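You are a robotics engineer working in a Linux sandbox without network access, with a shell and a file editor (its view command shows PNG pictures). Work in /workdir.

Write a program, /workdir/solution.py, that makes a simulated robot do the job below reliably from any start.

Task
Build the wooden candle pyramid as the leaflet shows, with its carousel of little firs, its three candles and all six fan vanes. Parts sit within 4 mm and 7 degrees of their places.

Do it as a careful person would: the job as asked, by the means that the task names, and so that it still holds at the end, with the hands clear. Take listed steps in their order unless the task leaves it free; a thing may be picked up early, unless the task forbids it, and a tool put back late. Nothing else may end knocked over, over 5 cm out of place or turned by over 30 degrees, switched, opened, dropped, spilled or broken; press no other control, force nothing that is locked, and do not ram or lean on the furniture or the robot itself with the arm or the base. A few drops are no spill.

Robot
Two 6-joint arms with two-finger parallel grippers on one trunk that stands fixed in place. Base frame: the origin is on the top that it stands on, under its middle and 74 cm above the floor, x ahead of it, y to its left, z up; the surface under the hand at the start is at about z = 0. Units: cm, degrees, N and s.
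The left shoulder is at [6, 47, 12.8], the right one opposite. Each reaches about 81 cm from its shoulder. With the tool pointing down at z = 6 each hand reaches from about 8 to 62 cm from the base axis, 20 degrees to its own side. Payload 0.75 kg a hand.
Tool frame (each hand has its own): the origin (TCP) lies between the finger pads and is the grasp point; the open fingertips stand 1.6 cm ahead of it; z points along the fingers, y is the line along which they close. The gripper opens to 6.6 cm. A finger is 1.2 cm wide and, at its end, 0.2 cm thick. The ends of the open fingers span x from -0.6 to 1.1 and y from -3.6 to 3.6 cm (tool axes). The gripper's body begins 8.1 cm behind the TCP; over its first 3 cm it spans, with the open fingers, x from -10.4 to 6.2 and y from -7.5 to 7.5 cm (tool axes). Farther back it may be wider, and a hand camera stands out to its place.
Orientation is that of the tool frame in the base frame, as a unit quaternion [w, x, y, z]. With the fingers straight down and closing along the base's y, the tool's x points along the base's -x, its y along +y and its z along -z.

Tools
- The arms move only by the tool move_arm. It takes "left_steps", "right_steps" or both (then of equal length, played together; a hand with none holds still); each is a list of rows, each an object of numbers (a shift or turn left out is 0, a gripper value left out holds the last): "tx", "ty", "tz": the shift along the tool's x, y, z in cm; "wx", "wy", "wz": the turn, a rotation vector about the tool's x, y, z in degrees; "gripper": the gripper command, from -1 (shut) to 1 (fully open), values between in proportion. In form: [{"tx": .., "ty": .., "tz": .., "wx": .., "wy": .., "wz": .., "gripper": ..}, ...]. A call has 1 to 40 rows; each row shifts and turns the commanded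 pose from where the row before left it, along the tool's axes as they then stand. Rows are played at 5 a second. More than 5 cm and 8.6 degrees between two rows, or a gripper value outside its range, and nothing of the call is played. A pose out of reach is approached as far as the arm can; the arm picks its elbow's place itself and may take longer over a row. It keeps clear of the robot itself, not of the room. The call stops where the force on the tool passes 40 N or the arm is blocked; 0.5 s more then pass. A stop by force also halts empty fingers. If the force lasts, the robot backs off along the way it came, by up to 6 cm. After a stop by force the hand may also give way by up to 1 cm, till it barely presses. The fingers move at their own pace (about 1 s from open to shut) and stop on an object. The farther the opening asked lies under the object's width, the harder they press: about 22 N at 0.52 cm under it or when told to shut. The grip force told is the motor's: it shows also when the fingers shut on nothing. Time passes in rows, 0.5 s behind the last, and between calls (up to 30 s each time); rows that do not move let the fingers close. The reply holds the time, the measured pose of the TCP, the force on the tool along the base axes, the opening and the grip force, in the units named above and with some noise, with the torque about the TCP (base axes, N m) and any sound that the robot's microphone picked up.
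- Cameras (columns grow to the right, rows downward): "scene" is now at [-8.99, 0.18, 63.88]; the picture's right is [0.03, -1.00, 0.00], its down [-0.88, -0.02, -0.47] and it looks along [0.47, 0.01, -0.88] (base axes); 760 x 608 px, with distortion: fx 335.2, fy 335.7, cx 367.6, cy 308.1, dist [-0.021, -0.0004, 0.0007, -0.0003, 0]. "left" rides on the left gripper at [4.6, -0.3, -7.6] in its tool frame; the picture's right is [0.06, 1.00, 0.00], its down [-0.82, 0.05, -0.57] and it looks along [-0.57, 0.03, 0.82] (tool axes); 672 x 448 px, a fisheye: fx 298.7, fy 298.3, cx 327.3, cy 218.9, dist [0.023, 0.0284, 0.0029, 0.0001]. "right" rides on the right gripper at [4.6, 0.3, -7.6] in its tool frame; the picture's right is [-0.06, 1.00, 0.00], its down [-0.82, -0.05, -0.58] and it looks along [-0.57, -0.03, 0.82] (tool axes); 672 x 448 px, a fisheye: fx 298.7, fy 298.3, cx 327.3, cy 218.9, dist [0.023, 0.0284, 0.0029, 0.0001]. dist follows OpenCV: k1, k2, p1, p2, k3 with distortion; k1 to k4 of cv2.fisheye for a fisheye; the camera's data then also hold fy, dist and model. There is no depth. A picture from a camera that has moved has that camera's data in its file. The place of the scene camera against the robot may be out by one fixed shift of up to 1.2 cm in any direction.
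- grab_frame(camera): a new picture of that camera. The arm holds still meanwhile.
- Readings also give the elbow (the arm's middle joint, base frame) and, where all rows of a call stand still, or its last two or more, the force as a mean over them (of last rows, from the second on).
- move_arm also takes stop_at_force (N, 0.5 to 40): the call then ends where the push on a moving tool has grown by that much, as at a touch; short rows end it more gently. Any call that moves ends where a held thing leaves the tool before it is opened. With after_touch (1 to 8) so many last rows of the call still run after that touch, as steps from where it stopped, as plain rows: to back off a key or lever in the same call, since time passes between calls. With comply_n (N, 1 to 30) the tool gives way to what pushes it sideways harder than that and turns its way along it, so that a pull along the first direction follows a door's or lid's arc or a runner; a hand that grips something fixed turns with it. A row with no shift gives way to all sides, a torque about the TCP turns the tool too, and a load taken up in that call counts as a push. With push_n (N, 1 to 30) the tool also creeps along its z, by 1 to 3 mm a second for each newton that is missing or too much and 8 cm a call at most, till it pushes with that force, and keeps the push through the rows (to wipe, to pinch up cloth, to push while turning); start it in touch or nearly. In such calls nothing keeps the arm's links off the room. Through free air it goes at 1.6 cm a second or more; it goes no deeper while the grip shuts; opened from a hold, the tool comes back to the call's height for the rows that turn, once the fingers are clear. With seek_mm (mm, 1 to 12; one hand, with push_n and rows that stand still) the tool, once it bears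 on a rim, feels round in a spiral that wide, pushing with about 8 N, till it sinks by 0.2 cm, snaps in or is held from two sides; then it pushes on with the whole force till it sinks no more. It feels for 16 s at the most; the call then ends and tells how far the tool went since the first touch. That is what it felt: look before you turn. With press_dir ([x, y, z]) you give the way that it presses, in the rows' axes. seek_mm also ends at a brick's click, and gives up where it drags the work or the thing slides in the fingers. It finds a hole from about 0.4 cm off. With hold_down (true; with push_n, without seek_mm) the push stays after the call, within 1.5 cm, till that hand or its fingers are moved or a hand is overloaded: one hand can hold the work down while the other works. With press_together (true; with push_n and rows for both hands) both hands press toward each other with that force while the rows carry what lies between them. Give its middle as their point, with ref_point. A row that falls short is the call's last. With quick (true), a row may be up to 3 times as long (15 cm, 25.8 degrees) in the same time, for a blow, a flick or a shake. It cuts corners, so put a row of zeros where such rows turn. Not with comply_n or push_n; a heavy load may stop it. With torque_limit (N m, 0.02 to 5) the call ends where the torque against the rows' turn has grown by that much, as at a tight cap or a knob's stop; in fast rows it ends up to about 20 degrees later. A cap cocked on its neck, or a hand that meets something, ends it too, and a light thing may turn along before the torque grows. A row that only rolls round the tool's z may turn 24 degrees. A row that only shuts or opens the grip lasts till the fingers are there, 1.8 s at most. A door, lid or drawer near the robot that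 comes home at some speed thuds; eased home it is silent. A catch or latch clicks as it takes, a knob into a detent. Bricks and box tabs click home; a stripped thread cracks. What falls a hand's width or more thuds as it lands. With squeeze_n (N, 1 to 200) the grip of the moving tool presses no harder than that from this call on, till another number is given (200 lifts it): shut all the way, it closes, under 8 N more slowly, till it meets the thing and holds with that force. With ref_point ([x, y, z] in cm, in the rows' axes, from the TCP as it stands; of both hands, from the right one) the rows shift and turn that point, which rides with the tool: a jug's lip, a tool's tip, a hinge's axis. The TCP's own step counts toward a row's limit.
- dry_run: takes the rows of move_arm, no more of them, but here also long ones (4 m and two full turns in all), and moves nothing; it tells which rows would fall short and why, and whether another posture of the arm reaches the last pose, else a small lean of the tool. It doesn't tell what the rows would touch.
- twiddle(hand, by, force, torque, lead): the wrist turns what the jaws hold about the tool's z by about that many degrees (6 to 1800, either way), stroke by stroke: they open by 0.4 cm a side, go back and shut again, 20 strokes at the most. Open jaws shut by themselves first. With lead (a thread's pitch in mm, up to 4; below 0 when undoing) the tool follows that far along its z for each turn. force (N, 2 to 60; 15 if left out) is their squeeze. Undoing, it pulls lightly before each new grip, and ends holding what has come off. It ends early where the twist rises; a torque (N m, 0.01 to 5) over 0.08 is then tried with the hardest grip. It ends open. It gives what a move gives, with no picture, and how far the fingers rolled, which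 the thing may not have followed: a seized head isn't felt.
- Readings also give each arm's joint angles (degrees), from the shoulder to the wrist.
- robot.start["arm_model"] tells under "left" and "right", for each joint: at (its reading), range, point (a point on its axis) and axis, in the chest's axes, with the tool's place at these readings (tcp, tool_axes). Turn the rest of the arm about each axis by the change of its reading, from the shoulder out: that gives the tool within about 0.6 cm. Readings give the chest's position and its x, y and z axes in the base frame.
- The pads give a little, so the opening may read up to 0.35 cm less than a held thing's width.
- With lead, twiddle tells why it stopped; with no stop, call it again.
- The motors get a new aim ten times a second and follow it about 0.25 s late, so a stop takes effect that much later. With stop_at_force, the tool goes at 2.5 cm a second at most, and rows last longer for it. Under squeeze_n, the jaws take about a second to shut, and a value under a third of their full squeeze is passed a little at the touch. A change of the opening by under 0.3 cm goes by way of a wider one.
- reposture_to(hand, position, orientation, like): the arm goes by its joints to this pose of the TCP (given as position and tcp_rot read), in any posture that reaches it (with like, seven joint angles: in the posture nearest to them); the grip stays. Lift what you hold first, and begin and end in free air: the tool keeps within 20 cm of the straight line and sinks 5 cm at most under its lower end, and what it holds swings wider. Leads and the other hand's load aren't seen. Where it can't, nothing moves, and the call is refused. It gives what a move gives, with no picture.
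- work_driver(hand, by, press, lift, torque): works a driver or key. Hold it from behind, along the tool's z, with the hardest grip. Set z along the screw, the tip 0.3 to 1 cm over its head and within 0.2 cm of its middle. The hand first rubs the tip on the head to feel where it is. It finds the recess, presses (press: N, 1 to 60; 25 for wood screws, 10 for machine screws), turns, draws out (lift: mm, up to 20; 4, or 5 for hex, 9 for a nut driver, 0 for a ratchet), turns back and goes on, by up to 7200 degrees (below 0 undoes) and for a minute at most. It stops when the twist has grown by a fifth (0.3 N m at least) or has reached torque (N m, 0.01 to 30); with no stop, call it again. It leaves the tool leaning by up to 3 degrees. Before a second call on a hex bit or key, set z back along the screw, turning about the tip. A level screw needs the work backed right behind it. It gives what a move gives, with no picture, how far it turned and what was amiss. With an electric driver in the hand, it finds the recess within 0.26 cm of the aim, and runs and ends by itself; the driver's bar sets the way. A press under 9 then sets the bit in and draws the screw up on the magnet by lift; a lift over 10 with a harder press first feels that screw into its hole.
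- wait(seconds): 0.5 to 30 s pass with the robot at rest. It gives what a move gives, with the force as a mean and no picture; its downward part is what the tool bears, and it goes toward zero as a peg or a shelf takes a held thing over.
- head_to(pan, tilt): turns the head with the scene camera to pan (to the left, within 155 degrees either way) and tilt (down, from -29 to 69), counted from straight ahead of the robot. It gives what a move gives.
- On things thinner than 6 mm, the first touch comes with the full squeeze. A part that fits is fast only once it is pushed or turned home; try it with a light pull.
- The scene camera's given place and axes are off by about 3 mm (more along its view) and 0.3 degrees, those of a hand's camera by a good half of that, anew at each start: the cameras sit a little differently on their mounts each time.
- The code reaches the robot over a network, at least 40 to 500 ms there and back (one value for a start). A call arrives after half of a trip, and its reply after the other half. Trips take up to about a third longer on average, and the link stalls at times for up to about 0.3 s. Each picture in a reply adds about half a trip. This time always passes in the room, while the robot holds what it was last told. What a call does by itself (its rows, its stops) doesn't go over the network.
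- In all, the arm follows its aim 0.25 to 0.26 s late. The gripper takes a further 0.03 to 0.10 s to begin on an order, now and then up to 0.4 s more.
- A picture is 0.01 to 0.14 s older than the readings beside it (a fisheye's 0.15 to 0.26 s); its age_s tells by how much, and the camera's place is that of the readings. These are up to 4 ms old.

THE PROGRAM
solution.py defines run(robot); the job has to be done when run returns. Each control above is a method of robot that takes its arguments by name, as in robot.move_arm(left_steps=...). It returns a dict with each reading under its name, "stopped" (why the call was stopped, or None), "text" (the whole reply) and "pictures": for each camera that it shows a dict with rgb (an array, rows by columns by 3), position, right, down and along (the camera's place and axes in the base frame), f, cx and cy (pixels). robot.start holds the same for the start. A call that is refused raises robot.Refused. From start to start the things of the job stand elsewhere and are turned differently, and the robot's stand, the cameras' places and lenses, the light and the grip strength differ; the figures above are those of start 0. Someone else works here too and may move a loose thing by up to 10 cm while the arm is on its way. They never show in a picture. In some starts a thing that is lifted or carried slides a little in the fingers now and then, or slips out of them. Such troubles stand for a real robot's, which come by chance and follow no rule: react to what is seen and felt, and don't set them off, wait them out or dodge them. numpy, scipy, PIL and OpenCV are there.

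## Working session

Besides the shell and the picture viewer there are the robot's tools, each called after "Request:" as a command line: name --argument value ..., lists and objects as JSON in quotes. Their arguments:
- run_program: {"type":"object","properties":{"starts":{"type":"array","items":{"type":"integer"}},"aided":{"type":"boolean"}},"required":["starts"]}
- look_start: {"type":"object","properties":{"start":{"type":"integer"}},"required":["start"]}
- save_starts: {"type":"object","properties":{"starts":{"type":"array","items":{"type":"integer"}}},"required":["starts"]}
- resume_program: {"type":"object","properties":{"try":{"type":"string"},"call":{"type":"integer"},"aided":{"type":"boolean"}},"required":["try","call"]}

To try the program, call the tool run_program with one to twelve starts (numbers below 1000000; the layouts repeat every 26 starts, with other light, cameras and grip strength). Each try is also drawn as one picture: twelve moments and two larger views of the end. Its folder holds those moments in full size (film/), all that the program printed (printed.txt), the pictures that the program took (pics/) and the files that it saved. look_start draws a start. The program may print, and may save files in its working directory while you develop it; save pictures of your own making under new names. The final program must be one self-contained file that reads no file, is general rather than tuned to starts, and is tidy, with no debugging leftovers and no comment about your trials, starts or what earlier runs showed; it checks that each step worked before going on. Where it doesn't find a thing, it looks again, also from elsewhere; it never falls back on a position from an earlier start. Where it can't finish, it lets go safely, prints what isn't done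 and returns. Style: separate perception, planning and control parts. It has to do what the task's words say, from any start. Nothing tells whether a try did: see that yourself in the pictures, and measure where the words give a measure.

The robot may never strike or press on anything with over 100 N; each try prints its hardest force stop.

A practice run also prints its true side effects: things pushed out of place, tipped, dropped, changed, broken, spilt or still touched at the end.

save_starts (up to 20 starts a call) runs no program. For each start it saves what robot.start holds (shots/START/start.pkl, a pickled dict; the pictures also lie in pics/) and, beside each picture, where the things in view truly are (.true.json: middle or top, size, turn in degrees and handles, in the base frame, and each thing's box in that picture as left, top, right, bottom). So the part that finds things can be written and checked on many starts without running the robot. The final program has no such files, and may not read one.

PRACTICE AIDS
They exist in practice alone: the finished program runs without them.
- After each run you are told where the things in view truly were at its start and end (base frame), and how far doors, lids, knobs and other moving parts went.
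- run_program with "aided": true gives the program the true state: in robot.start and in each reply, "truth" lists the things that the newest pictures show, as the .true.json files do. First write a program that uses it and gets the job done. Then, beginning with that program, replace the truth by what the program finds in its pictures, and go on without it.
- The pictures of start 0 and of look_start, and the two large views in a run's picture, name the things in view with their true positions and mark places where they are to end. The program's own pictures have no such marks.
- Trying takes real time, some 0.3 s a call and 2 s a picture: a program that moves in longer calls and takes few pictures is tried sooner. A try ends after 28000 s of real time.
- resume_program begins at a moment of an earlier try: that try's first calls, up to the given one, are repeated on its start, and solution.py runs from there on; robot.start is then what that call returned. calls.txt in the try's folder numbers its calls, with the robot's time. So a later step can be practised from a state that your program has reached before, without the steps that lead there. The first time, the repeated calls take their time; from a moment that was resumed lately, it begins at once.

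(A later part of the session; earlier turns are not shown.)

```bash
cd /workdir; cat src/25_parts.py src/30_view.py
```

```text
# ======================================================================================
# Perception 2: the catalogue of the kit, its surroundings and the hand
# ======================================================================================

ROUND = 0               # the symmetry of a turned part
RACK_PITCH = 5.28
UPRIGHT = np.eye(4)
LOOSE = (0.04, 1.5, 2)  # the play of a part in a rack or a slot


class Kind:
    """One sort of thing. Its origin is at the foot of its axis, and z is up when it is fitted.

    paint: its main material; symmetry: the turn about z after which it looks the same;
    rests: its poses on a table, the usual one first; grips: the places to hold it;
    sockets: the places where other things go into or onto it.
    """

    def __init__(self, name, shape, paint, symmetry, rests=(UPRIGHT,), grips=(), sockets=(),
                 grain=0.4):
        self.name, self.shape, self.paint, self.symmetry = name, shape.done(), paint, symmetry
        self.rests, self.grips, self.sockets = rests, grips, sockets
        self.cloud = shape.surface(grain)
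        self.twins = np.array([turn(angle * Z) for angle in range(0, 360, symmetry or 10)])


class Grip:
    """A place where the pads can hold a part, with the part's width there.

    depth: how far ahead of the TCP it is held; pitch: the hand's best lean from the part's
    axis; spins: the turns about that axis that suit; roll: a turn of it about the part's x.
    """

    def __init__(self, point, width, cost=0.0, depth=0.6, pitch=35, spins=(0,), roll=0):
        self.frame, self.width, self.cost = pose(point, rot(roll * X)), width, cost
        self.pad, self.pitch, self.spins = np.array([0.33, 0, depth]), pitch, spins


class Socket:
    """Where a kind of part sits when it is home, and how far it travels in contact before.

    play: the sigmas of its shift, lean and spin there; turns: whether it spins freely.
    """

    def __init__(self, kind, place, travel, yaw=0, play=(0.02, 0.5, 2), turns=False):
        self.kind, self.pose, self.travel = kind, pose(place, rot(yaw * Z)), travel
        shift, lean, spin = play
        self.spread, self.turns = (shift, shift, 0.05, lean, lean, spin), turns


def lying(height, tilt=90):
    return pose(height * Z, rot(tilt * Y))


def spindle_kind():
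    shape = Shape()
    shape.lathe([(0.25, 0), (0.39, 0.3), (0.39, 17.2), (0.25, 17.5)], BRASS)
    return Kind('spindle', shape, BRASS, ROUND, [lying(0.4)],
                [Grip(7.5 * Z, 0.8), Grip(10 * Z, 0.8, 0.4), Grip(13 * Z, 0.8, 1)],
                [Socket(DISC, 3 * Z, 14.5, play=(0.03, 0.3, 10), turns=True),
                 Socket(HUB, 15.9 * Z, 1.6, play=(0.03, 1.2, 10), turns=True)])


def pillar_kind():
    shape = Shape()
    peg = [(0.25, 0), (0.38, 0.35), (0.38, 1.3)]
    half = [(0.8, 1.3), (0.8, 2.46), (0.6, 2.88), (0.73, 3.29), (0.6, 3.85), (0.76, 5.3)]
    shape.lathe(peg, BEECH)
    shape.lathe(half + [(r, 12.1 - z) for r, z in half[::-1]], NAVY)
    shape.lathe([(r, 12.1 - z) for r, z in peg[::-1]], BEECH)
    return Kind('pillar', shape, NAVY, ROUND, [lying(0.8)],
                [Grip(6.05 * Z, 1.6), Grip(10.2 * Z, 1.6, 1)])


def candle_kind():
    shape = Shape()
    shape.lathe([(0.55, 0), (0.7, 0.3), (0.7, 5.79), (0.2, 6.5)], WHITE)
    return Kind('candle', shape, WHITE, ROUND, [lying(0.7), UPRIGHT],
                [Grip(4 * Z, 1.4), Grip(5 * Z, 1.4, 0.3)])


def fir_kind():
    shape = Shape()
    shape.lathe([(0.16, 0), (0.29, 0.25), (0.29, 0.78)], BEECH)
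    shape.lathe([(1.235, 0.78), (1.235, 1.57), (0.815, 2.42), (1.03, 2.42), (0.49, 3.73),
                 (0.735, 3.73), (0.09, 5.4)], GREEN)
    return Kind('fir', shape, GREEN, ROUND, [UPRIGHT, lying(0.12, 36), lying(1.56, 103.3)],
                [Grip(1.6 * Z, 2.45, depth=1.15), Grip(2.8 * Z, 2.0, 1.5, depth=1.0)])


def vane_kind():
    shape = Shape()
    shape.box((-0.68, 0.68), (-0.215, 0.215), (0, 2.48), BEECH)
    shape.box((0.6, 1.5), (-0.215, 0.215), (1.45, 2.48), BEECH)
    shape.box((1.46, 3.49), (-0.585, 0.585), (1.42, 2.53), BEECH)
    blade = [(x, side * y, z) for x, y in ((3.47, 0.6), (9.1, 2.11), (10.09, 1.62), (10.47, 0.1))
             for side in (-1, 1) for z in (-0.13, 0.13)]
    shape.block(apply(pose(1.98 * Z, rot(30.3 * X)), blade), BEECH)
    rests = [pose(height * Z, rot(pitch * Y) @ rot(roll * X)) for roll, pitch, height in VANE_RESTS]
    grips = [Grip((x, 0, 2.0), width, cost, 1.1, 0, (0, 180), roll) for x, width, cost, roll in (
        (0.4, 0.45, 0, 0), (2.35, 1.17, 0.6, 0), (2.35, 1.11, 2, 90), (2.35, 1.11, 2, -90),
        (2.35, 1.17, 2, 180), (0.4, 0.45, 2, 180))]
    return Kind('vane', shape, BEECH, 360, rests, grips)


def hub_kind():
    shape = Shape()
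    shape.lathe([(2.9, 0.03), (2.9, 2.42)], BEECH)
    shape.lathe([(0.37, 2.42), (0.66, 3.2), (0.585, 4.06), (0.06, 4.82)], BRASS)
    for angle in range(0, 360, 60):
        shape.slot((1.05, 2.46), (-0.24, 0.24), 2.42, turn(angle * Z))
    return Kind('hub', shape, BEECH, 60, grips=[Grip(1.5 * Z, 5.8, spins=range(0, 60, 10))],
                sockets=[Socket(VANE, polar(1.755, a, 1.07), 1.35, a, LOOSE)
                         for a in range(0, 360, 60)])


def disc_kind():
    shape = Shape()
    shape.lathe([(4.8, 0.3), (4.8, 1.19)], WHITE)
    shape.lathe([(1.0, 1.19), (1.0, 2.8)], WHITE)
    shape.hole(2.8 * Z, 0.42)
    for angle in (0, 120, 240):
        shape.hole(polar(3.21, angle, 1.19), 0.315)
    return Kind('disc', shape, WHITE, 120, grips=[Grip(2.35 * Z, 2.0, 0, 1.0, 50, range(0, 120, 10))],
                sockets=[Socket(FIR, polar(3.21, a, 0.46), 0.73) for a in (0, 120, 240)])


def yoke_kind():
    shape = Shape()
    shape.lathe([(1.4, 0.03), (1.4, 2.8)], RED)
    shape.hole(2.8 * Z, 0.465)
    for angle in (0, 120, 240):
        shape.box((1.25, 5.56), (-0.69, 0.69), (0.1, 1.0), RED, turn(angle * Z))
        shape.lathe([(1.2, 0.03), (1.2, 1.11)], RED, polar(6.61, angle))
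        shape.hole(polar(6.61, angle, 1.11), 0.44)
    return Kind('yoke', shape, RED, 120, grips=[Grip(2.2 * Z, 2.8, 0, 0.9, 35, range(0, 120, 10))])


def base_kind():
    shape = Shape()
    shape.block([polar(10.8, a, z) for a in range(0, 360, 60) for z in (0.07, 2)], WALNUT)
    shape.lathe([(1.095, 2), (1.095, 3.4)], BRASS)
    shape.hole(3.4 * Z, 0.41)
    sockets = [Socket(SPINDLE, 0.4 * Z, 3.0, play=(0.02, 0.3, 0.1)),
               Socket(YOKE, 11.5 * Z, 6.4, 60, (0.08, 0.3, 1))]
    for angle in (0, 120, 240):
        shape.lathe([(1.18, 2), (1.18, 3.58)], BRASS, polar(8.31, angle))
        shape.hole(polar(8.31, angle, 3.58), 0.72)
        shape.hole(polar(6.61, angle + 60, 2), 0.39)
        sockets += [Socket(CANDLE, polar(8.31, angle, 2.03), 1.55),
                    Socket(PILLAR, polar(6.61, angle + 60, 0.72), 1.28)]
    return Kind('base', shape, WALNUT, 120, sockets=sockets, grain=0.6)


def rack_kind(name, paint, size, contents):
    """A bar with a row of holes; contents lists (kind, depth of its hole)."""
    length, width, height = size
    shape, sockets = Shape(), []
    shape.box((-length / 2, length / 2), (-width / 2, width / 2), (0.07, height), paint)
    for i, (kind, depth) in enumerate(contents):
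        mouth = np.array([(i - (len(contents) - 1) / 2) * RACK_PITCH, 0.93 * (kind is VANE), height])
        sockets.append(Socket(kind, mouth - depth * Z, depth, 90, LOOSE))
        if kind is VANE:
            shape.slot((-0.24, 0.24), (-0.71, 0.71), 0, pose(mouth))
        elif kind is FIR:
            shape.hole(mouth, 0.31)
    return Kind(name, shape, paint, 360, sockets=sockets, grain=0.7)


def mat_kind():
    shape = Shape()
    shape.box((-17.5, 17.5), (-36.5, 36.5), (0, 0.07), FELT)
    return Kind('mat', shape, FELT, 180, grain=20)


def surroundings_kind():
    """What stands round the mat: the leaflet on its stand and the kits to either side."""
    shape = Shape()
    shape.block([(x, y, z) for y in (-22.2, 20.5) for x, z in ((17, 0), (30.6, 27.5), (31, 0))],
                CLUTTER, edges=False)
    for xs, ys, height in (((-17, 17), (-46, -40.5), 1.5), ((-15, 15), (-75, -50), 9.5),
                           ((16, 32), (-75, -53), 28), ((-17, 2), (55, 75), 9),
                           ((0, 16), (60, 75), 28), ((-18, 18), (-50, -37.5), 0.1)):
        shape.box(xs, ys, (0, height), CLUTTER, edges=False)
    return Kind('surroundings', shape, CLUTTER, 360, grain=1.0)


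def trunk_kind():
    """The fixed parts of the robot: the post of its head and the feet of its arms."""
    shape = Shape()
    shape.lathe([(5.2, 0), (5.2, 4.5), (4.3, 12)], BLACK, 0.4 * X)
    shape.block([polar(3, a, z) + x * X for a in range(0, 360, 45) for x, z in ((0, 12), (-11, 52))],
                BLACK, edges=False)
    for y in (-47, 47):
        shape.lathe([(10.3, 0), (10.3, 1.2), (6.8, 1.2), (6.8, 8), (5.5, 16)], BLACK,
                    np.array([6, y, 0]))
    return Kind('trunk', shape, BLACK, 360, grain=0.9)


@lru_cache(maxsize=None)
def hand_shape(width):
    """The gripper at this opening, in the tool's axes. Only its fingers have edges."""
    shape = Shape()
    for side in (-1, 1):
        tip = [(x, y, 1.616) for x in (-0.117, 0.874) for y in (0, 0.17)]
        root = [(x, y, -5) for x in (-2.523, 2.15) for y in (0.665, 3.155)]
        knuckle = [(x, y, z) for y in (0.685, 2.9) for x, z in (
            (2, -3.8), (2.9, -4.9), (2.9, -5.7), (2.1, -7.9), (-1.9, -7.9), (-2.55, -5.6),
            (-2.47, -4.9))]
        for corners, edges in ((tip + root, True), (knuckle, False)):
            shape.block((np.array(corners) + width / 2 * Y) * (1, side, 1), BLACK, edges)
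    shape.rows = [row for row in shape.rows if row[2] > -4.8]
    shape.box((-2.6, 2.6), (-7.5, 7.5), (-10.6, -8.1), BLACK, edges=False)
    shape.box((2.6, 6.2), (-1.8, 1.8), (-10, -8.1), BLACK, edges=False)
    shape.block([(x, y, z) for y in (-2.7, 2.7) for x, z in (
        (-2.6, -12), (-8.5, -9.6), (-10.4, -10.2), (-11, -12.8), (-7, -14.4), (-2.6, -14))],
        BLACK, edges=False)
    shape.block([polar(3.6, a, z) for a in range(0, 360, 45) for z in (-22.5, -10.6)],
                BLACK, edges=False)
    return shape.done()


VANE_RESTS = [(-31, 9.3, 0.2), (151, 5.2, 2.8), (-90, -9.6, 0.33), (90, -9.6, 0.33)]
PILLAR, CANDLE, FIR, VANE = pillar_kind(), candle_kind(), fir_kind(), vane_kind()
HUB, DISC, YOKE = hub_kind(), disc_kind(), yoke_kind()
SPINDLE = spindle_kind()
BASE, MAT, SURROUNDINGS, TRUNK = base_kind(), mat_kind(), surroundings_kind(), trunk_kind()
RACKS = (rack_kind('vane rack', WALNUT, (30, 4.2, 2.6), [(VANE, 1.35)] * 6),
         rack_kind('candle rack', BEECH, (30, 4, 2), [(FIR, 0.78)] * 3 + [(CANDLE, 1.4)] * 3),
         rack_kind('pillar rack', BEECH, (19.9, 4.4, 2.6), [(PILLAR, 1.3)] * 3 + [(SPINDLE, 2.0)]))

# The leaflet's steps after the base: which parts, and how many.
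LEAFLET = {SPINDLE: 1, DISC: 1, FIR: 3, PILLAR: 3, YOKE: 1, CANDLE: 3, HUB: 1, VANE: 6}
# ======================================================================================
# Perception 3: pictures, and fitting shapes to their edges
# ======================================================================================

EDGE_NOISE = 0.7        # px, of one edge sample
EDGE_SPACING = 3.0      # px between the samples along an edge


class View:
    """One picture with its lens, the chain that places it, and the things that it may show."""

    def __init__(self, picture, chain, trim=None):
        self.rgb = np.asarray(picture['rgb'])
        self.smooth = cv2.GaussianBlur(self.rgb.astype(np.float32), (0, 0), 0.6)
        self.white = white_of(self.rgb)
        self.focal = np.array([picture['f'], picture.get('fy', picture['f'])], float)
        self.centre = np.array([picture['cx'], picture['cy']], float)
        self.dist = np.asarray(picture.get('dist', np.zeros(5)), float)
        self.fisheye = picture.get('model') == 'fisheye'
        self.size = np.array(self.rgb.shape[1::-1])
        self.chain, self.trim = chain, trim     # the trim is the link that is this picture's own
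        self.things = {}        # thing -> (shape, chain) at the time of the picture

    @property
    def pose(self):
        return chain_pose(self.chain)

    def add(self, thing):
        self.things[thing] = thing.shape, thing.chain

    def lens(self, local):
        """Pixels of points that are given in the camera's axes."""
        k = self.dist
        if self.fisheye:
            radius = np.maximum(np.hypot(local[:, 0], local[:, 1]), 1e-9)
            theta = np.arctan2(radius, local[:, 2])
            t = theta ** 2
            bent = theta * (1 + t * (k[0] + t * (k[1] + t * (k[2] + t * k[3]))))
            return local[:, :2] * (bent / radius)[:, None] * self.focal + self.centre
        a, b = np.clip(local[:, :2] / np.maximum(local[:, 2:], 1e-3), -2.5, 2.5).T
        t = a * a + b * b
        gain = 1 + t * (k[0] + t * (k[1] + t * k[4]))
        flat = np.c_[a * gain + 2 * k[2] * a * b + k[3] * (t + 2 * a * a),
                     b * gain + k[2] * (t + 2 * b * b) + 2 * k[3] * a * b]
        return flat * self.focal + self.centre

    def project(self, points):
        return self.lens(apply(inverse(self.pose), np.atleast_2d(points)))

    def rays(self, pixels):
        """The directions in the room along which these pixels look."""
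        pixels = np.atleast_2d(np.asarray(pixels, float))
        flat = (pixels - self.centre) / self.focal
        for _ in range(8):
            if self.fisheye:
                theta = np.linalg.norm(flat, axis=1, keepdims=True)
                local = np.c_[flat * np.sinc(theta / np.pi), np.cos(theta)]
            else:
                local = np.c_[flat, np.ones(len(flat))]
            flat = flat + 0.85 * (pixels - self.lens(local)) / self.focal
        return unit(local) @ self.pose[:3, :3].T

    def on_level(self, pixels, z):
        """Where these pixels' rays meet the level plane at height z."""
        eye, rays = self.pose[:3, 3], self.rays(pixels)
        return eye + rays * ((z - eye[2]) / np.minimum(rays[:, 2:], -1e-3))

    def inside(self, pixels, border=4):
        within = ((pixels > border) & (pixels < self.size - 1 - border)).all(1)
        if self.fisheye:
            within &= np.linalg.norm(pixels - self.centre, axis=1) < 0.5 * self.size[0] - border
        return within

    def colours(self, pixels):
        """Colours at an array (rows, columns, 2) of pixel positions."""
        return cv2.remap(self.smooth, pixels.astype(np.float32), None, cv2.INTER_LINEAR,
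                         borderMode=cv2.BORDER_REPLICATE)

    def unhidden(self, points, owner=None):
        """Which points in the room lie in the picture with nothing known before them."""
        eye = self.pose[:3, 3]
        seen = self.inside(self.project(points))
        for thing, (shape, chain) in self.things.items():
            if seen.any():
                back = inverse(chain_pose(chain))
                grow = -0.01 if thing is owner else thing.halo
                seen[seen] = ~shape.hides(apply(back, eye), apply(back, points[seen]), grow)
        return seen


class Outline:
    """The edges of one thing as one view should show them."""

    def __init__(self, view, thing):
        self.view, self.thing = view, thing
        shape, self.chain = view.things[thing]
        place, camera = chain_pose(self.chain), view.pose
        points, tangents, outward, paints = shape.edges_from(apply(inverse(place), camera[:3, 3]))
        points = apply(place, points)
        local = apply(inverse(camera), points)
        pixels = view.lens(local)
        slopes = np.stack([(view.lens(local + 0.01 * axis) - pixels) / 0.01
                           for axis in camera[:3, :3]], axis=2)
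        along = np.einsum('nij,nj->ni', slopes, tangents @ place[:3, :3].T)
        share = np.minimum(np.linalg.norm(along, axis=1) / EDGE_SPACING, 1)
        keep = np.diff(np.floor(np.cumsum(share)), prepend=0) > 0
        keep[keep] = view.unhidden(points[keep], thing)
        normals = unit(along[keep] @ [[0, 1], [-1, 0]])
        slopes, outward = slopes[keep], outward[keep] @ place[:3, :3].T
        normals[np.einsum('ni,nij,nj->n', normals, slopes, outward) < 0] *= -1
        self.points, self.pixels, self.normals = points[keep], pixels[keep], normals
        self.paints, self.crease = paints[keep], ~outward.any(1)
        self.slopes = np.einsum('ni,nij->nj', normals, slopes)

    def __len__(self):
        return len(self.points)

    def evidence(self, reach, shift=(0, 0)):
        """Offsets along the normals, with the contrast and an edge's likelihood at each."""
        offsets = np.arange(-reach - 2, reach + 2.1, 0.5)
        spots = self.pixels[:, None] + shift + offsets[:, None] * self.normals[:, None]
        aside = (self.normals @ [[0, 1], [-1, 0]])[:, None]
        strip = sum(self.view.colours(spots + s * aside) for s in (-1, 0, 1)) / 3
        inner, outer = strip[:, :-8], strip[:, 8:]
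        change = strip[:, 5:-3] - strip[:, 3:-5]
        contrast = np.linalg.norm(change, axis=2)
        relative = contrast / (strip[:, 4:-4].mean(2) + 40)
        likely = relative ** 2 / (relative ** 2 + 0.045 ** 2)
        hole = self.paints == HOLE
        likely[hole] *= change[hole].sum(2) > 0
        own = paint_match(inner / self.view.white, self.paints[:, None])
        other = paint_match(outer / self.view.white, self.paints[:, None])
        fits = np.where(self.crease[:, None], 0.7 * np.minimum(own, other), own * (1 - 0.3 * other))
        likely[~hole] *= 0.15 + 0.85 * fits[~hole]
        return offsets[4:-4], contrast, likely

    def candidates(self, reach):
        """For each sample, the offsets of the edges near it and their likelihoods."""
        offsets, contrast, likely = self.evidence(reach + 0.5)
        before, here, after = contrast[:, :-2], contrast[:, 1:-1], contrast[:, 2:]
        peak = (here >= before) & (here > after)
        strongest = maximum_filter1d(here, 11, axis=1)
        fine = 0.25 * (before - after) / np.minimum(before - 2 * here + after, -1e-6)
        return (offsets[1:-1] + np.where(peak, fine, 0),
                likely[:, 1:-1] * peak * np.sqrt(here / (strongest + 1e-6)))

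    def jacobian(self, links):
        """How each sample moves along its normal when the free links are nudged."""
        result = np.zeros((len(self), 6 * len(links)))
        for chain, sign in ((self.chain, 1), (self.view.chain, -1)):
            frame = np.eye(4)
            for link in chain:
                frame = frame @ link.pose
                if link in links:
                    i = 6 * links.index(link)
                    lever = np.cross(self.points - frame[:3, 3], self.slopes) * RAD
                    result[:, i:i + 3] += sign * self.slopes @ frame[:3, :3]
                    result[:, i + 3:i + 6] += sign * lever @ frame[:3, :3]
        return result

    def support(self):
        """From 0 to 1: how well the picture bears out the outline where it is now."""
        if len(self) < 6:
            return 0.0
        offsets, likely = self.candidates(2)
        best = (likely * np.exp(-0.5 * (offsets / 1.0) ** 2)).max(1)
        return float(np.average(best, weights=np.where(self.crease, 0.2, 1)))


def fit(sights, links, reaches=(6, 3, 2)):
    """Adjust the links till the outlines of the sights (view, thing) lie on edges.

    Returns the information matrix of the result, priors included.
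    """
    prior = block_diag(*[link.info for link in links])
    info = prior
    for reach in reaches:
        outlines = [o for o in (Outline(*sight) for sight in sights) if len(o)]
        if not outlines:
            break
        offsets, likely = map(np.vstack, zip(*[o.candidates(reach) for o in outlines]))
        jacobian = np.vstack([o.jacobian(links) for o in outlines])
        strain = np.concatenate([step_between(link.mean, link.pose) for link in links])
        step = np.zeros(len(strain))
        for width in np.geomspace(0.6 * reach, max(0.2 * reach, 0.6), 8):
            misses = offsets - (jacobian @ step)[:, None]
            votes = likely * np.exp(-0.5 * (misses / width) ** 2)
            total = votes.sum(1) + 1e-9
            weighted = jacobian.T * (total / (total + 0.15) / max(EDGE_NOISE, 0.5 * width) ** 2)
            info = prior + weighted @ jacobian
            pull = weighted @ ((votes * offsets).sum(1) / total)
            step = np.linalg.solve(info, pull - prior @ strain)
        for link, own in zip(links, step.reshape(-1, 6)):
            link.pose = nudged(link.pose, own)
    return info


def slide_search(sights, reach):
    """The shift in the picture, of up to reach px, that lays these outlines best on edges."""
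    outlines = [Outline(*sight) for sight in sights]
    view = sights[0][0]
    pixels, normals, paints = (np.concatenate([getattr(o, name)[~o.crease] for o in outlines])
                               for name in ('pixels', 'normals', 'paints'))
    if len(pixels) < 8:
        return np.zeros(2), 0.0
    few = slice(None, None, len(pixels) // 150 + 1)
    pixels, normals, paints = pixels[few, None], normals[few, None], paints[few, None]

    def scores(shifts, gap):
        inner = view.colours(pixels + shifts - gap * normals)
        outer = view.colours(pixels + shifts + gap * normals)
        relative = np.linalg.norm(outer - inner, axis=2) / ((inner + outer).mean(2) / 2 + 40)
        edge = relative ** 2 / (relative ** 2 + 0.12 ** 2)
        own = paint_match(inner / view.white, paints)
        other = paint_match(outer / view.white, paints)
        fits = np.where(paints == HOLE, (outer - inner).sum(2) > 0, own * (1 - 0.3 * other))
        return (edge * (0.15 + 0.85 * fits)).mean(0)

    best = np.zeros(2)
    for span, pitch in ((reach, max(2.0, reach / 12)), (max(2.0, reach / 12), 1.0)):
        steps = np.arange(-np.ceil(span / pitch), np.ceil(span / pitch) + 1) * pitch
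        shifts = best + np.array(list(product(steps, steps)))
        score = scores(shifts, max(1.3, 0.8 * pitch))
        best = shifts[np.argmax(score * (1 - 0.1 * (shifts ** 2).sum(1) / reach ** 2))]
    return best, float(score.max())


def capture(sights, links, reach):
    """Bring outlines that are up to reach px off near enough to their edges for a fit."""
    shift, score = slide_search(sights, reach)
    if score > 0:
        outlines = [Outline(*sight) for sight in sights]
        jacobian = np.vstack([o.jacobian(links) for o in outlines])
        wanted = np.concatenate([o.normals @ shift for o in outlines])
        weight = 10 / len(wanted)
        prior = block_diag(*[link.info for link in links])
        step = np.linalg.solve(prior + weight * jacobian.T @ jacobian, weight * jacobian.T @ wanted)
        for link, own in zip(links, step.reshape(-1, 6)):
            link.pose = nudged(link.pose, own)
    return score
```

```bash
cd /workdir; cat src/35_search.py src/40_world.py
```

```text
# ======================================================================================
# Perception 4: the things on the table, and finding them in a picture
# ======================================================================================

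ZONE = np.array([(-6, -37), (73, 55)])      # the part of the table that is searched
ON_TABLE = (0.5, 0.5, 0.03, 0.6, 0.6, 10)   # sigmas of a pose, along and about the room's axes
PROPPED = (0.5, 0.5, 0.4, 12, 12, 12)
IN_HAND = (0.2, 0.2, 0.2, 4, 4, 4)
FLAT = (0.3, 0.3, 0.01, 0.02, 0.02, 2)


class Thing:
    """A thing and what is believed of its pose, relative to what bears or holds it."""

    halo = 0.05
    meant_for = None        # the socket that it was picked up for

    def __init__(self, kind, where, spread=ON_TABLE, host=None, socket=None):
        self.kind = kind
        self.put(where, spread, host, socket)

    def put(self, where, spread, host=None, socket=None):
        """Believe it to be at this pose in the room, to within sigmas in the room's axes."""
        self.host, self.socket, self.spread = host, socket, spread
        axes = block_diag(where[:3, :3], where[:3, :3])
        self.link = Link(inverse(host.pose) @ where if host else where,
                         axes.T @ np.diag(np.square(spread)) @ axes)

    @property
    def shape(self):
        return self.kind.shape

    @property
    def chain(self):
        return (self.host.chain if self.host else []) + [self.link]

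    @property
    def pose(self):
        return chain_pose(self.chain)

    @property
    def middle(self):
        return apply(self.pose, self.shape.middle)

    @property
    def cloud(self):
        return apply(self.pose, self.kind.cloud)


def in_zone(points):
    return ((points[:, :2] > ZONE[0]) & (points[:, :2] < ZONE[1])).all(1)


def seated(host, socket):
    """A new part that sits home in a socket."""
    return Thing(socket.kind, host.pose @ socket.pose, socket.spread, host, socket)


def patches(view, shape, place):
    """The outlines of a shape's solids and holes in a view: (height, paint, polygon)."""
    facing = (view.pose[:3, 3] - apply(place, shape.middle)) @ place[:3, 2] > 0
    groups = list(zip(shape.corners, shape.paints)) + [(rim, HOLE) for rim in shape.holes if facing]
    points = apply(place, np.vstack([corners for corners, _ in groups]))
    pixels = np.clip(view.project(points), -2000, 3000).astype(np.float32)
    ahead = apply(inverse(view.pose), points)[:, 2] > 0.5
    ends = np.cumsum([len(corners) for corners, _ in groups])
    spans = [slice(end - len(corners), end) for (corners, _), end in zip(groups, ends)]
    return [(points[span, 2].max() + 0.05 * (paint == HOLE), paint, cv2.convexHull(pixels[span])[:, 0])
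            for (_, paint), span in zip(groups, spans) if ahead[span].all()]


def painted(all_patches, size, origin=(0, 0)):
    """An image of the patches' paints, with 255 where there is none."""
    image = np.full((size[1], size[0]), 255, np.uint8)
    for _, paint, polygon in sorted(all_patches, key=lambda patch: patch[0]):
        cv2.fillConvexPoly(image, np.round((polygon - origin) * 16).astype(np.int32), paint, 8, 4)
    return image


def grown(mask, pixels):
    disc = cv2.getStructuringElement(cv2.MORPH_ELLIPSE, (2 * pixels + 1,) * 2)
    return cv2.dilate(mask.astype(np.uint8), disc) > 0


def clash(a, b):
    """Whether two things would have to share their space."""
    return b.shape.holds(apply(inverse(b.pose), a.cloud[::5]), -0.1).mean() > 0.12 or (
        a.kind is b.kind and np.linalg.norm(a.middle - b.middle) < 1.5)


class Search:
    """Finds things in a view, by the colours that its known things do not account for."""

    def __init__(self, view):
        self.view = view
        self.matches, self.drawn, self.scores = {}, {}, {}

    def match(self, paint):
        """From 0 to 1 for each pixel: how much it looks like this material."""
        if paint not in self.matches:
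            if paint == HOLE:
                grey = self.view.smooth.mean(2)
                around = cv2.morphologyEx(grey, cv2.MORPH_CLOSE,
                                          np.ones((25, 25) if self.view.fisheye else (7, 7)))
                match = np.clip(6 * (around - grey) / (around + 20) - 0.3, 0, 1)
            else:
                match = paint_match(self.view.smooth / self.view.white, paint)
            if paint == BEECH:
                match *= np.interp((self.view.smooth / self.view.white).mean(2), (0.42, 0.55), (0.48, 1))
            self.matches[paint] = match.astype(np.float32)
        return self.matches[paint]

    def evidence(self, kind):
        """For each of a kind's materials, an image from -1 (not it) to 1 (it, unaccounted for)."""
        view = self.view
        for thing, (shape, chain) in view.things.items():
            if thing not in self.drawn:
                self.drawn[thing] = patches(view, shape, chain_pose(chain))
        known = painted([patch for thing in view.things for patch in self.drawn[thing]
                         if patch[1] != FELT], view.size)
        accounted = (known == CLUTTER) | (known == BLACK) | (self.match(BLACK) - self.match(FELT) > 0.3)
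        for paint in {NAVY, GREEN} - {kind.paint}:
            accounted |= grown(self.match(paint) - self.match(FELT) > 0.4, 1)
        for paint in set(np.unique(known)) - {255, CLUTTER, BLACK}:
            accounted |= grown(known == paint, 2 + 2 * view.fisheye) & (self.match(paint) > 0.3)
        return {paint: np.where(accounted, np.float32(-0.1), 2 * self.match(paint) - 1)
                for paint in kind.shape.paints} | {HOLE: (2 * self.match(HOLE) - 1) * (known == 255)}

    def seeds(self, kind, maps):
        """The patches of the picture that may be such a thing: (middle, half size)."""
        mask = (maps[kind.paint] > 0).astype(np.uint8)
        if kind is DISC:
            mask = grown((maps[HOLE] > 0) & (cv2.blur(mask * 1.0, (25, 25)) > 0.75), 5)
        else:
            mask = cv2.morphologyEx(mask, cv2.MORPH_OPEN, np.ones((2, 2)))
        _, _, stats, middles = cv2.connectedComponentsWithStats(mask.astype(np.uint8))
        spots = self.view.on_level(middles, 1)
        areas = stats[:, 4] * (np.linalg.norm(spots - self.view.pose[:3, 3], axis=1)
                               / self.view.focal[0]) ** 2
        full = np.prod(np.sort(np.ptp(kind.cloud, axis=0))[1:])
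        wanted = in_zone(spots) & (areas > 0.05 * full * (kind is not DISC)) & (areas < 12 * full)
        wanted[0] = False
        return [(middles[i], stats[i, 2:4] / 2) for i in np.argsort(-areas) if wanted[i]][:30]

    def slide(self, kind, where, maps, reach):
        """Shift a pose over the table, by up to reach px, to where the colours suit it best."""
        own = patches(self.view, kind.shape, where)
        corners = np.vstack([polygon for _, _, polygon in own])
        rim = int(np.clip(0.05 * np.ptp(corners, axis=0).max(), 2, 8))
        origin = np.floor(corners.min(0)).astype(int) - rim - 1
        size = np.ceil(corners.max(0)).astype(int) + rim + 2 - origin
        if size.max() > 700:
            return -1.0, where
        sketch = painted(own, size, origin)
        body = sketch != 255
        ring = grown(body, rim + 1) & ~grown(body, 1)
        reach = np.broadcast_to(reach, 2).astype(int)
        crop = np.float32([[1, 0, reach[0] - origin[0]], [0, 1, reach[1] - origin[1]]])
        scores = 0
        for paint in set(np.unique(sketch)) - {255}:
            weights = (sketch == paint) / body.sum()
            if paint == HOLE:
                weights *= (0.5 if kind is DISC else 0.15) / weights.sum()
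            if paint == kind.paint:
                weights = 0.7 * weights - 0.3 * ring / ring.sum()
            region = cv2.warpAffine(maps[paint], crop, (size + 2 * reach).tolist(),
                                    flags=cv2.INTER_NEAREST)
            scores = scores + cv2.matchTemplate(region, weights.astype(np.float32), cv2.TM_CCORR)
        _, score, _, best = cv2.minMaxLoc(scores)
        middle = apply(where, kind.shape.middle)
        target = self.view.on_level(self.view.project(middle) + best - reach, middle[2])[0]
        return score, shifted(where, target - middle)

    def guesses(self, kind, maps, seed, rests):
        """The best few poses for a thing at a seed, as (score, pose, its sigmas)."""
        middle, half = seed
        best = []
        for rest, spread in rests:
            tried = []
            span = kind.symmetry if rest[2, 2] > 0.999 else 360
            for yaw in np.arange(0, max(span, 1), 10 if kind in LEAFLET else 6):
                where = turn(yaw * Z) @ rest
                centre = apply(where, kind.shape.middle)
                where = shifted(where, self.view.on_level(middle, centre[2])[0] - centre)
                tried.append(self.slide(kind, where, maps, np.minimum(half, 60) + 3))
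            best += [(*self.slide(kind, where, maps, 4), spread)
                     for _, where in sorted(tried, key=lambda guess: -guess[0])[:2]]
        return [guess for guess in best if guess[0] > max(0.1, max(g[0] for g in best) - 0.2)]

    def judge(self, thing, maps):
        """Fit a supposed thing to the edges, and score how well edges and colours suit it."""
        self.view.add(thing)
        fit([(self.view, thing)], [thing.link], (5, 3, 2))
        edges = Outline(self.view, thing).support()
        del self.view.things[thing]
        colours = self.slide(thing.kind, thing.pose, maps, 0)[0]
        unusual = not thing.socket and angle_between(thing.pose[2, :3], thing.kind.rests[0][2, :3]) > 20
        self.scores[thing] = (min(edges + colours, 0.3 + 3 * colours, 0.2 + 3 * edges)
                              - 0.12 * unusual - 0.12 * (thing.spread is PROPPED))
        return self.scores[thing]

    def accept(self, thing, least):
        """Add a supposed thing to the view if it has room and the picture bears it out."""
        others = [t for t in self.view.things if isinstance(t, Thing) and t is not thing.host]
        if (self.judge(thing, self.evidence(thing.kind)) > least
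                and not any(clash(thing, other) for other in others)):
            self.view.add(thing)
        return thing in self.view.things

    def find(self, kind, count=1):
        """Up to count new things of a kind that lie about on the table."""
        rests = [(rest, ON_TABLE if kind in LEAFLET else FLAT) for rest in kind.rests]
        if kind is FIR:
            rests += [(lying(0.75, 63), PROPPED)]
        maps = self.evidence(kind)
        hopefuls = [Thing(kind, where, spread) for seed in self.seeds(kind, maps) * (count > 0)
                    for _, where, spread in self.guesses(kind, maps, seed, rests)]
        found, least = [], 0.35 if kind in RACKS else 0.7
        for thing in sorted(hopefuls, key=lambda thing: -self.judge(thing, maps)):
            if len(found) < count and self.scores[thing] > least and self.accept(thing, least):
                found.append(thing)
        return found + (self.find(kind, count - len(found)) if 0 < len(found) < count else [])

    def find_racked(self, kind):
        """A rack with the parts that stand in it, the rack turned the way that suits best."""
        groups = [[]]
        for rack in self.find(kind):
            del self.view.things[rack]
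            for yaw in (0, 180):
                group = [Thing(kind, rack.pose @ turn(yaw * Z), FLAT)]
                self.accept(group[0], -9)
                group += [part for part in (seated(group[0], socket) for socket in kind.sockets)
                          if self.accept(part, 0.7 if part.kind in (FIR, VANE) else -0.5)]
                groups.append(group)
                for thing in group:
                    self.view.things.pop(thing, None)
        best = max(groups, key=lambda group: sum(max(self.scores[t] - 0.4, 0) for t in group))
        for thing in best:
            self.view.add(thing)
        return best

    def find_mat(self):
        """The mat and what stands round it."""
        grid = np.stack(np.meshgrid(*map(np.arange, *ZONE), [0], indexing='ij'), -1)[:, :, 0]
        pixels = self.view.project(grid.reshape(-1, 3)).reshape(*grid.shape[:2], 2)
        colours = self.view.colours(pixels) / self.view.white
        cover = cv2.blur(paint_match(colours, FELT) - paint_match(colours, WHITE), (73, 35),
                         borderType=cv2.BORDER_CONSTANT)
        if cover.max() < 0.2:
            return []
        mat = Thing(MAT, pose(grid.reshape(-1, 3)[cover.argmax()]), (1, 1, *FLAT[2:]))
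        self.view.add(mat)
        fit([(self.view, mat)], [mat.link], (8, 5, 3))
        surroundings = Thing(SURROUNDINGS, mat.pose, FLAT, mat)
        self.view.add(surroundings)
        return [mat, surroundings]
# ======================================================================================
# Perception 5: the world as the cameras have shown it
# ======================================================================================

TRIM_SPREAD = (0.15, 0.15, 0.15, 0.3, 0.3, 0.3)     # what calibration leaves of a hand's error
SEEN = 0.3                                          # the least support of a thing that is there
EVERYTHING = (MAT, BASE, *RACKS, YOKE, HUB, FIR, VANE, PILLAR, SPINDLE, DISC, CANDLE)


def camera_pose(picture):
    axes = np.column_stack([picture['right'], picture['down'], picture['along']])
    return pose(picture['position'], Rotation.from_matrix(axes).as_matrix())


def lineage(thing):
    """A thing and the things that bear it."""
    return [thing] + lineage(thing.host) if isinstance(thing, Thing) else []


def turns(thing):
    return bool(thing.socket and thing.socket.turns)


def support(sights):
    """From 0 to 1: how well the pictures bear out these sights (view, thing) on the whole."""
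    outlines = [Outline(*sight) for sight in sights]
    return sum(o.support() * len(o) for o in outlines) / max(sum(map(len, outlines)), 1)


def exposure(view, thing):
    """The share of a thing that a view should show."""
    record = view.things.pop(thing)
    share = view.unhidden(thing.cloud[::len(thing.kind.cloud) // 60 + 1]).mean()
    view.things[thing] = record
    return share


class World:
    """All known things, and how far the pyramid has got."""

    def __init__(self):
        self.things = [Thing(TRUNK, np.eye(4))]

    def of(self, *kinds):
        return [thing for thing in self.things if thing.kind in kinds]

    def on(self, *hosts):
        return [thing for thing in self.things if thing.host in hosts]

    def built(self, *kinds):
        return [thing for thing in self.of(*kinds) if lineage(thing)[-1].kind is BASE]

    def spare(self, *kinds):
        return [thing for thing in self.of(*kinds) if thing not in self.built(*kinds)]

    def vacancies(self, kind):
        """The pyramid's empty sockets for a kind, as (host, socket)."""
        return [(host, socket) for host in self.built(BASE, *LEAFLET)
                for socket in host.kind.sockets if socket.kind is kind
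                and not any(thing.socket is socket for thing in self.things)]

    def to_do(self):
        """The kinds that the pyramid still lacks, in the leaflet's order."""
        return [kind for kind, count in LEAFLET.items() if len(self.built(kind)) < count]

    def missing(self, kind):
        return LEAFLET.get(kind, 1) - len(self.of(kind))

    def forget(self, thing):
        self.things = [other for other in self.things if thing not in lineage(other)]


class Eyes:
    """Takes pictures and keeps the world up to date with them."""

    def __init__(self, robot, arms, world):
        self.robot, self.arms, self.world = robot, arms, world
        self.head_error = Link(np.eye(4), (0.7, 0.7, 0.7, 0.3, 0.3, 0.3))

    def look(self, arm=None):
        """A new view from an arm's camera, or from the head's."""
        name = arm.side if arm else 'scene'
        picture = self.robot.grab_frame(camera=name)['pictures'][name]
        if arm:
            trim, before = Link(np.eye(4), TRIM_SPREAD), arm.trim
            trim.pose, arm.trim = before.pose, trim
            view = View(picture, arm.chain + [arm.mount], trim)
        else:
            trim = Link(np.eye(4), 0.2 * np.array(TRIM_SPREAD))
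            view = View(picture, [Link(camera_pose(picture)), self.head_error, trim], trim)
        for thing in self.world.things + self.arms:
            view.add(thing)
        return view

    def discover(self, view, kinds=EVERYTHING):
        """Search a view for those things of these kinds that the world still lacks."""
        search = Search(view)
        for kind in kinds:
            if self.world.missing(kind) > 0:
                self.world.things += (search.find_mat() if kind is MAT else
                                      search.find_racked(kind) if kind in RACKS else
                                      search.find(kind, self.world.missing(kind)))

    def landmarks(self):
        return self.world.of(BASE, YOKE, HUB, MAT, *RACKS)

    def register(self, arm, view, first):
        """Fit an arm's joint offsets to a new view; to its first one, also the camera's mount."""
        offsets, sights = arm.kin.offsets, [(view, thing) for thing in self.landmarks()]
        if first:
            capture([(view, arm)], [arm.mount], 14)
            fit([(view, arm)], [arm.mount], (6, 4, 2))
        before, results = [link.pose for link in offsets], []
        for roll in (0, -4, 4, -8, 8) if first else (0,):
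            for link, value in zip(offsets, before):
                link.pose = value
            offsets[5].pose = offsets[5].pose @ turn(roll * Z)
            capture(sights, offsets, 50 if first else 26)
            fit(sights, offsets, (10, 6, 3))
            results.append((support(sights), [link.pose for link in offsets]))
        score, values = max(results, key=lambda result: result[0])
        for link, value in zip(offsets, values if score > SEEN else before):
            link.pose = value
        return score > SEEN

    def calibrate(self, views):
        """Adjust the joints' offsets, the cameras and the landmarks to all these views at once."""
        links = [thing.link for thing in self.landmarks()] + [view.trim for view in views]
        sights = [(view, thing) for view in views for thing in self.landmarks()]
        for arm in self.arms:
            links += arm.kin.offsets + [arm.mount]
            sights += [(view, arm) for view in views if arm.mount in view.chain][:2]
        fit(sights, links + [self.head_error], (4, 3, 2))
        for arm in self.arms:
            arm.kin.adopt_offsets()
        for thing in self.landmarks():
            thing.link.mean = thing.link.pose

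    def find_spin(self, views, rotor):
        """Turn the disc or the hub to where its holes and its parts are seen."""
        riders = {thing.socket: thing for thing in self.world.on(rotor)}
        here = nearest_twin(rotor.host.pose @ rotor.socket.pose, rotor.pose, ROUND)
        angles = np.arange(-180, 180, 2.0)
        places = np.array([here @ turn(angle * Z) for angle in angles])
        scores = -np.abs(angles) / 150
        for view in views:
            search = Search(view)
            for socket in rotor.kind.sockets:
                mark, paint = ((socket.kind.grips[1].frame[:3, 3], socket.kind.paint)
                               if socket in riders else (socket.travel * Z, HOLE))
                pixels = view.project((places @ socket.pose @ pose(mark))[:, :3, 3])
                column, row = np.clip(pixels.round().astype(int), 0, view.size - 1).T
                scores += search.match(paint)[row, column] * view.inside(pixels)
        best = places[np.argmax(np.convolve(scores, np.hanning(7), 'same'))]
        rotor.link.pose = rotor.link.mean = inverse(rotor.host.pose) @ best

    def find_hold(self, view, part):
        """Fit a held part to its hand's view, also if it has slid or turned in the fingers."""
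        link, start, results = part.link, part.link.pose, []
        for swivel in [0 * Y] + [sign * v for v in (5 * Y, 11 * Y, 18 * Y, 28 * Y) for sign in (-1, 1)]:
            link.pose = link.mean = pivot(part.kind.grips[0].pad, swivel) @ start
            capture([(view, part)], [link], 16)
            fit([(view, part)], [link], (7, 4, 2))
            results.append((support([(view, part)]) - 0.003 * np.abs(swivel).max(), link.pose))
            if results[-1][0] > 0.55:
                break
        link.pose = link.mean = max(results, key=lambda result: result[0])[1]

    def measure(self, views, things, reach=10):
        """Refine the poses of things, of what bears them and of the cameras; gives the supports.

        The first view is that of the hand which holds a thing, if any does.
        """
        family = [member for thing in things for member in lineage(thing)]
        family = list(dict.fromkeys(family + self.world.on(*filter(turns, family))))
        resting = [thing for thing in family if thing.host not in self.arms]
        loose = [thing.link for thing in things if not thing.host and thing.kind is not BASE]
        for view in views * bool(resting):
            capture([(view, thing) for thing in resting], [view.trim] + loose, reach)
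            fit([(view, thing) for thing in resting], [view.trim] + loose, (5, 3))
        for thing in family:
            if turns(thing):
                self.find_spin(views, thing)
            elif thing not in resting:
                self.find_hold(views[0], thing)
        fit(list(product(views, family)),
            [thing.link for thing in family] + [view.trim for view in views], (5, 3, 2))
        for thing in set(family) & set(self.world.on(None)):
            thing.link.mean = thing.link.pose
        return [support([(view, thing) for view in views]) for thing in things]

    def confirm(self, view, thing):
        """Find a thing again in a view, in whatever way and place it now lies there."""
        self.measure([view], [thing], 14 if view.fisheye else 5)
        del view.things[thing]
        search = Search(view)
        score = search.judge(thing, search.evidence(thing.kind))
        if not thing.socket and score < 1.35:
            for other in search.find(thing.kind):
                del view.things[other]
                if search.scores[other] > score:
                    score = search.scores[other]
                    thing.put(nearest_twin(other.pose, thing.pose, thing.kind.symmetry), other.spread)
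        view.add(thing)
        if score > 0.6:
            self.measure([view], [thing], 4)
        return score > 0.6 or bool(thing.socket) and support([(view, thing)]) > SEEN
```

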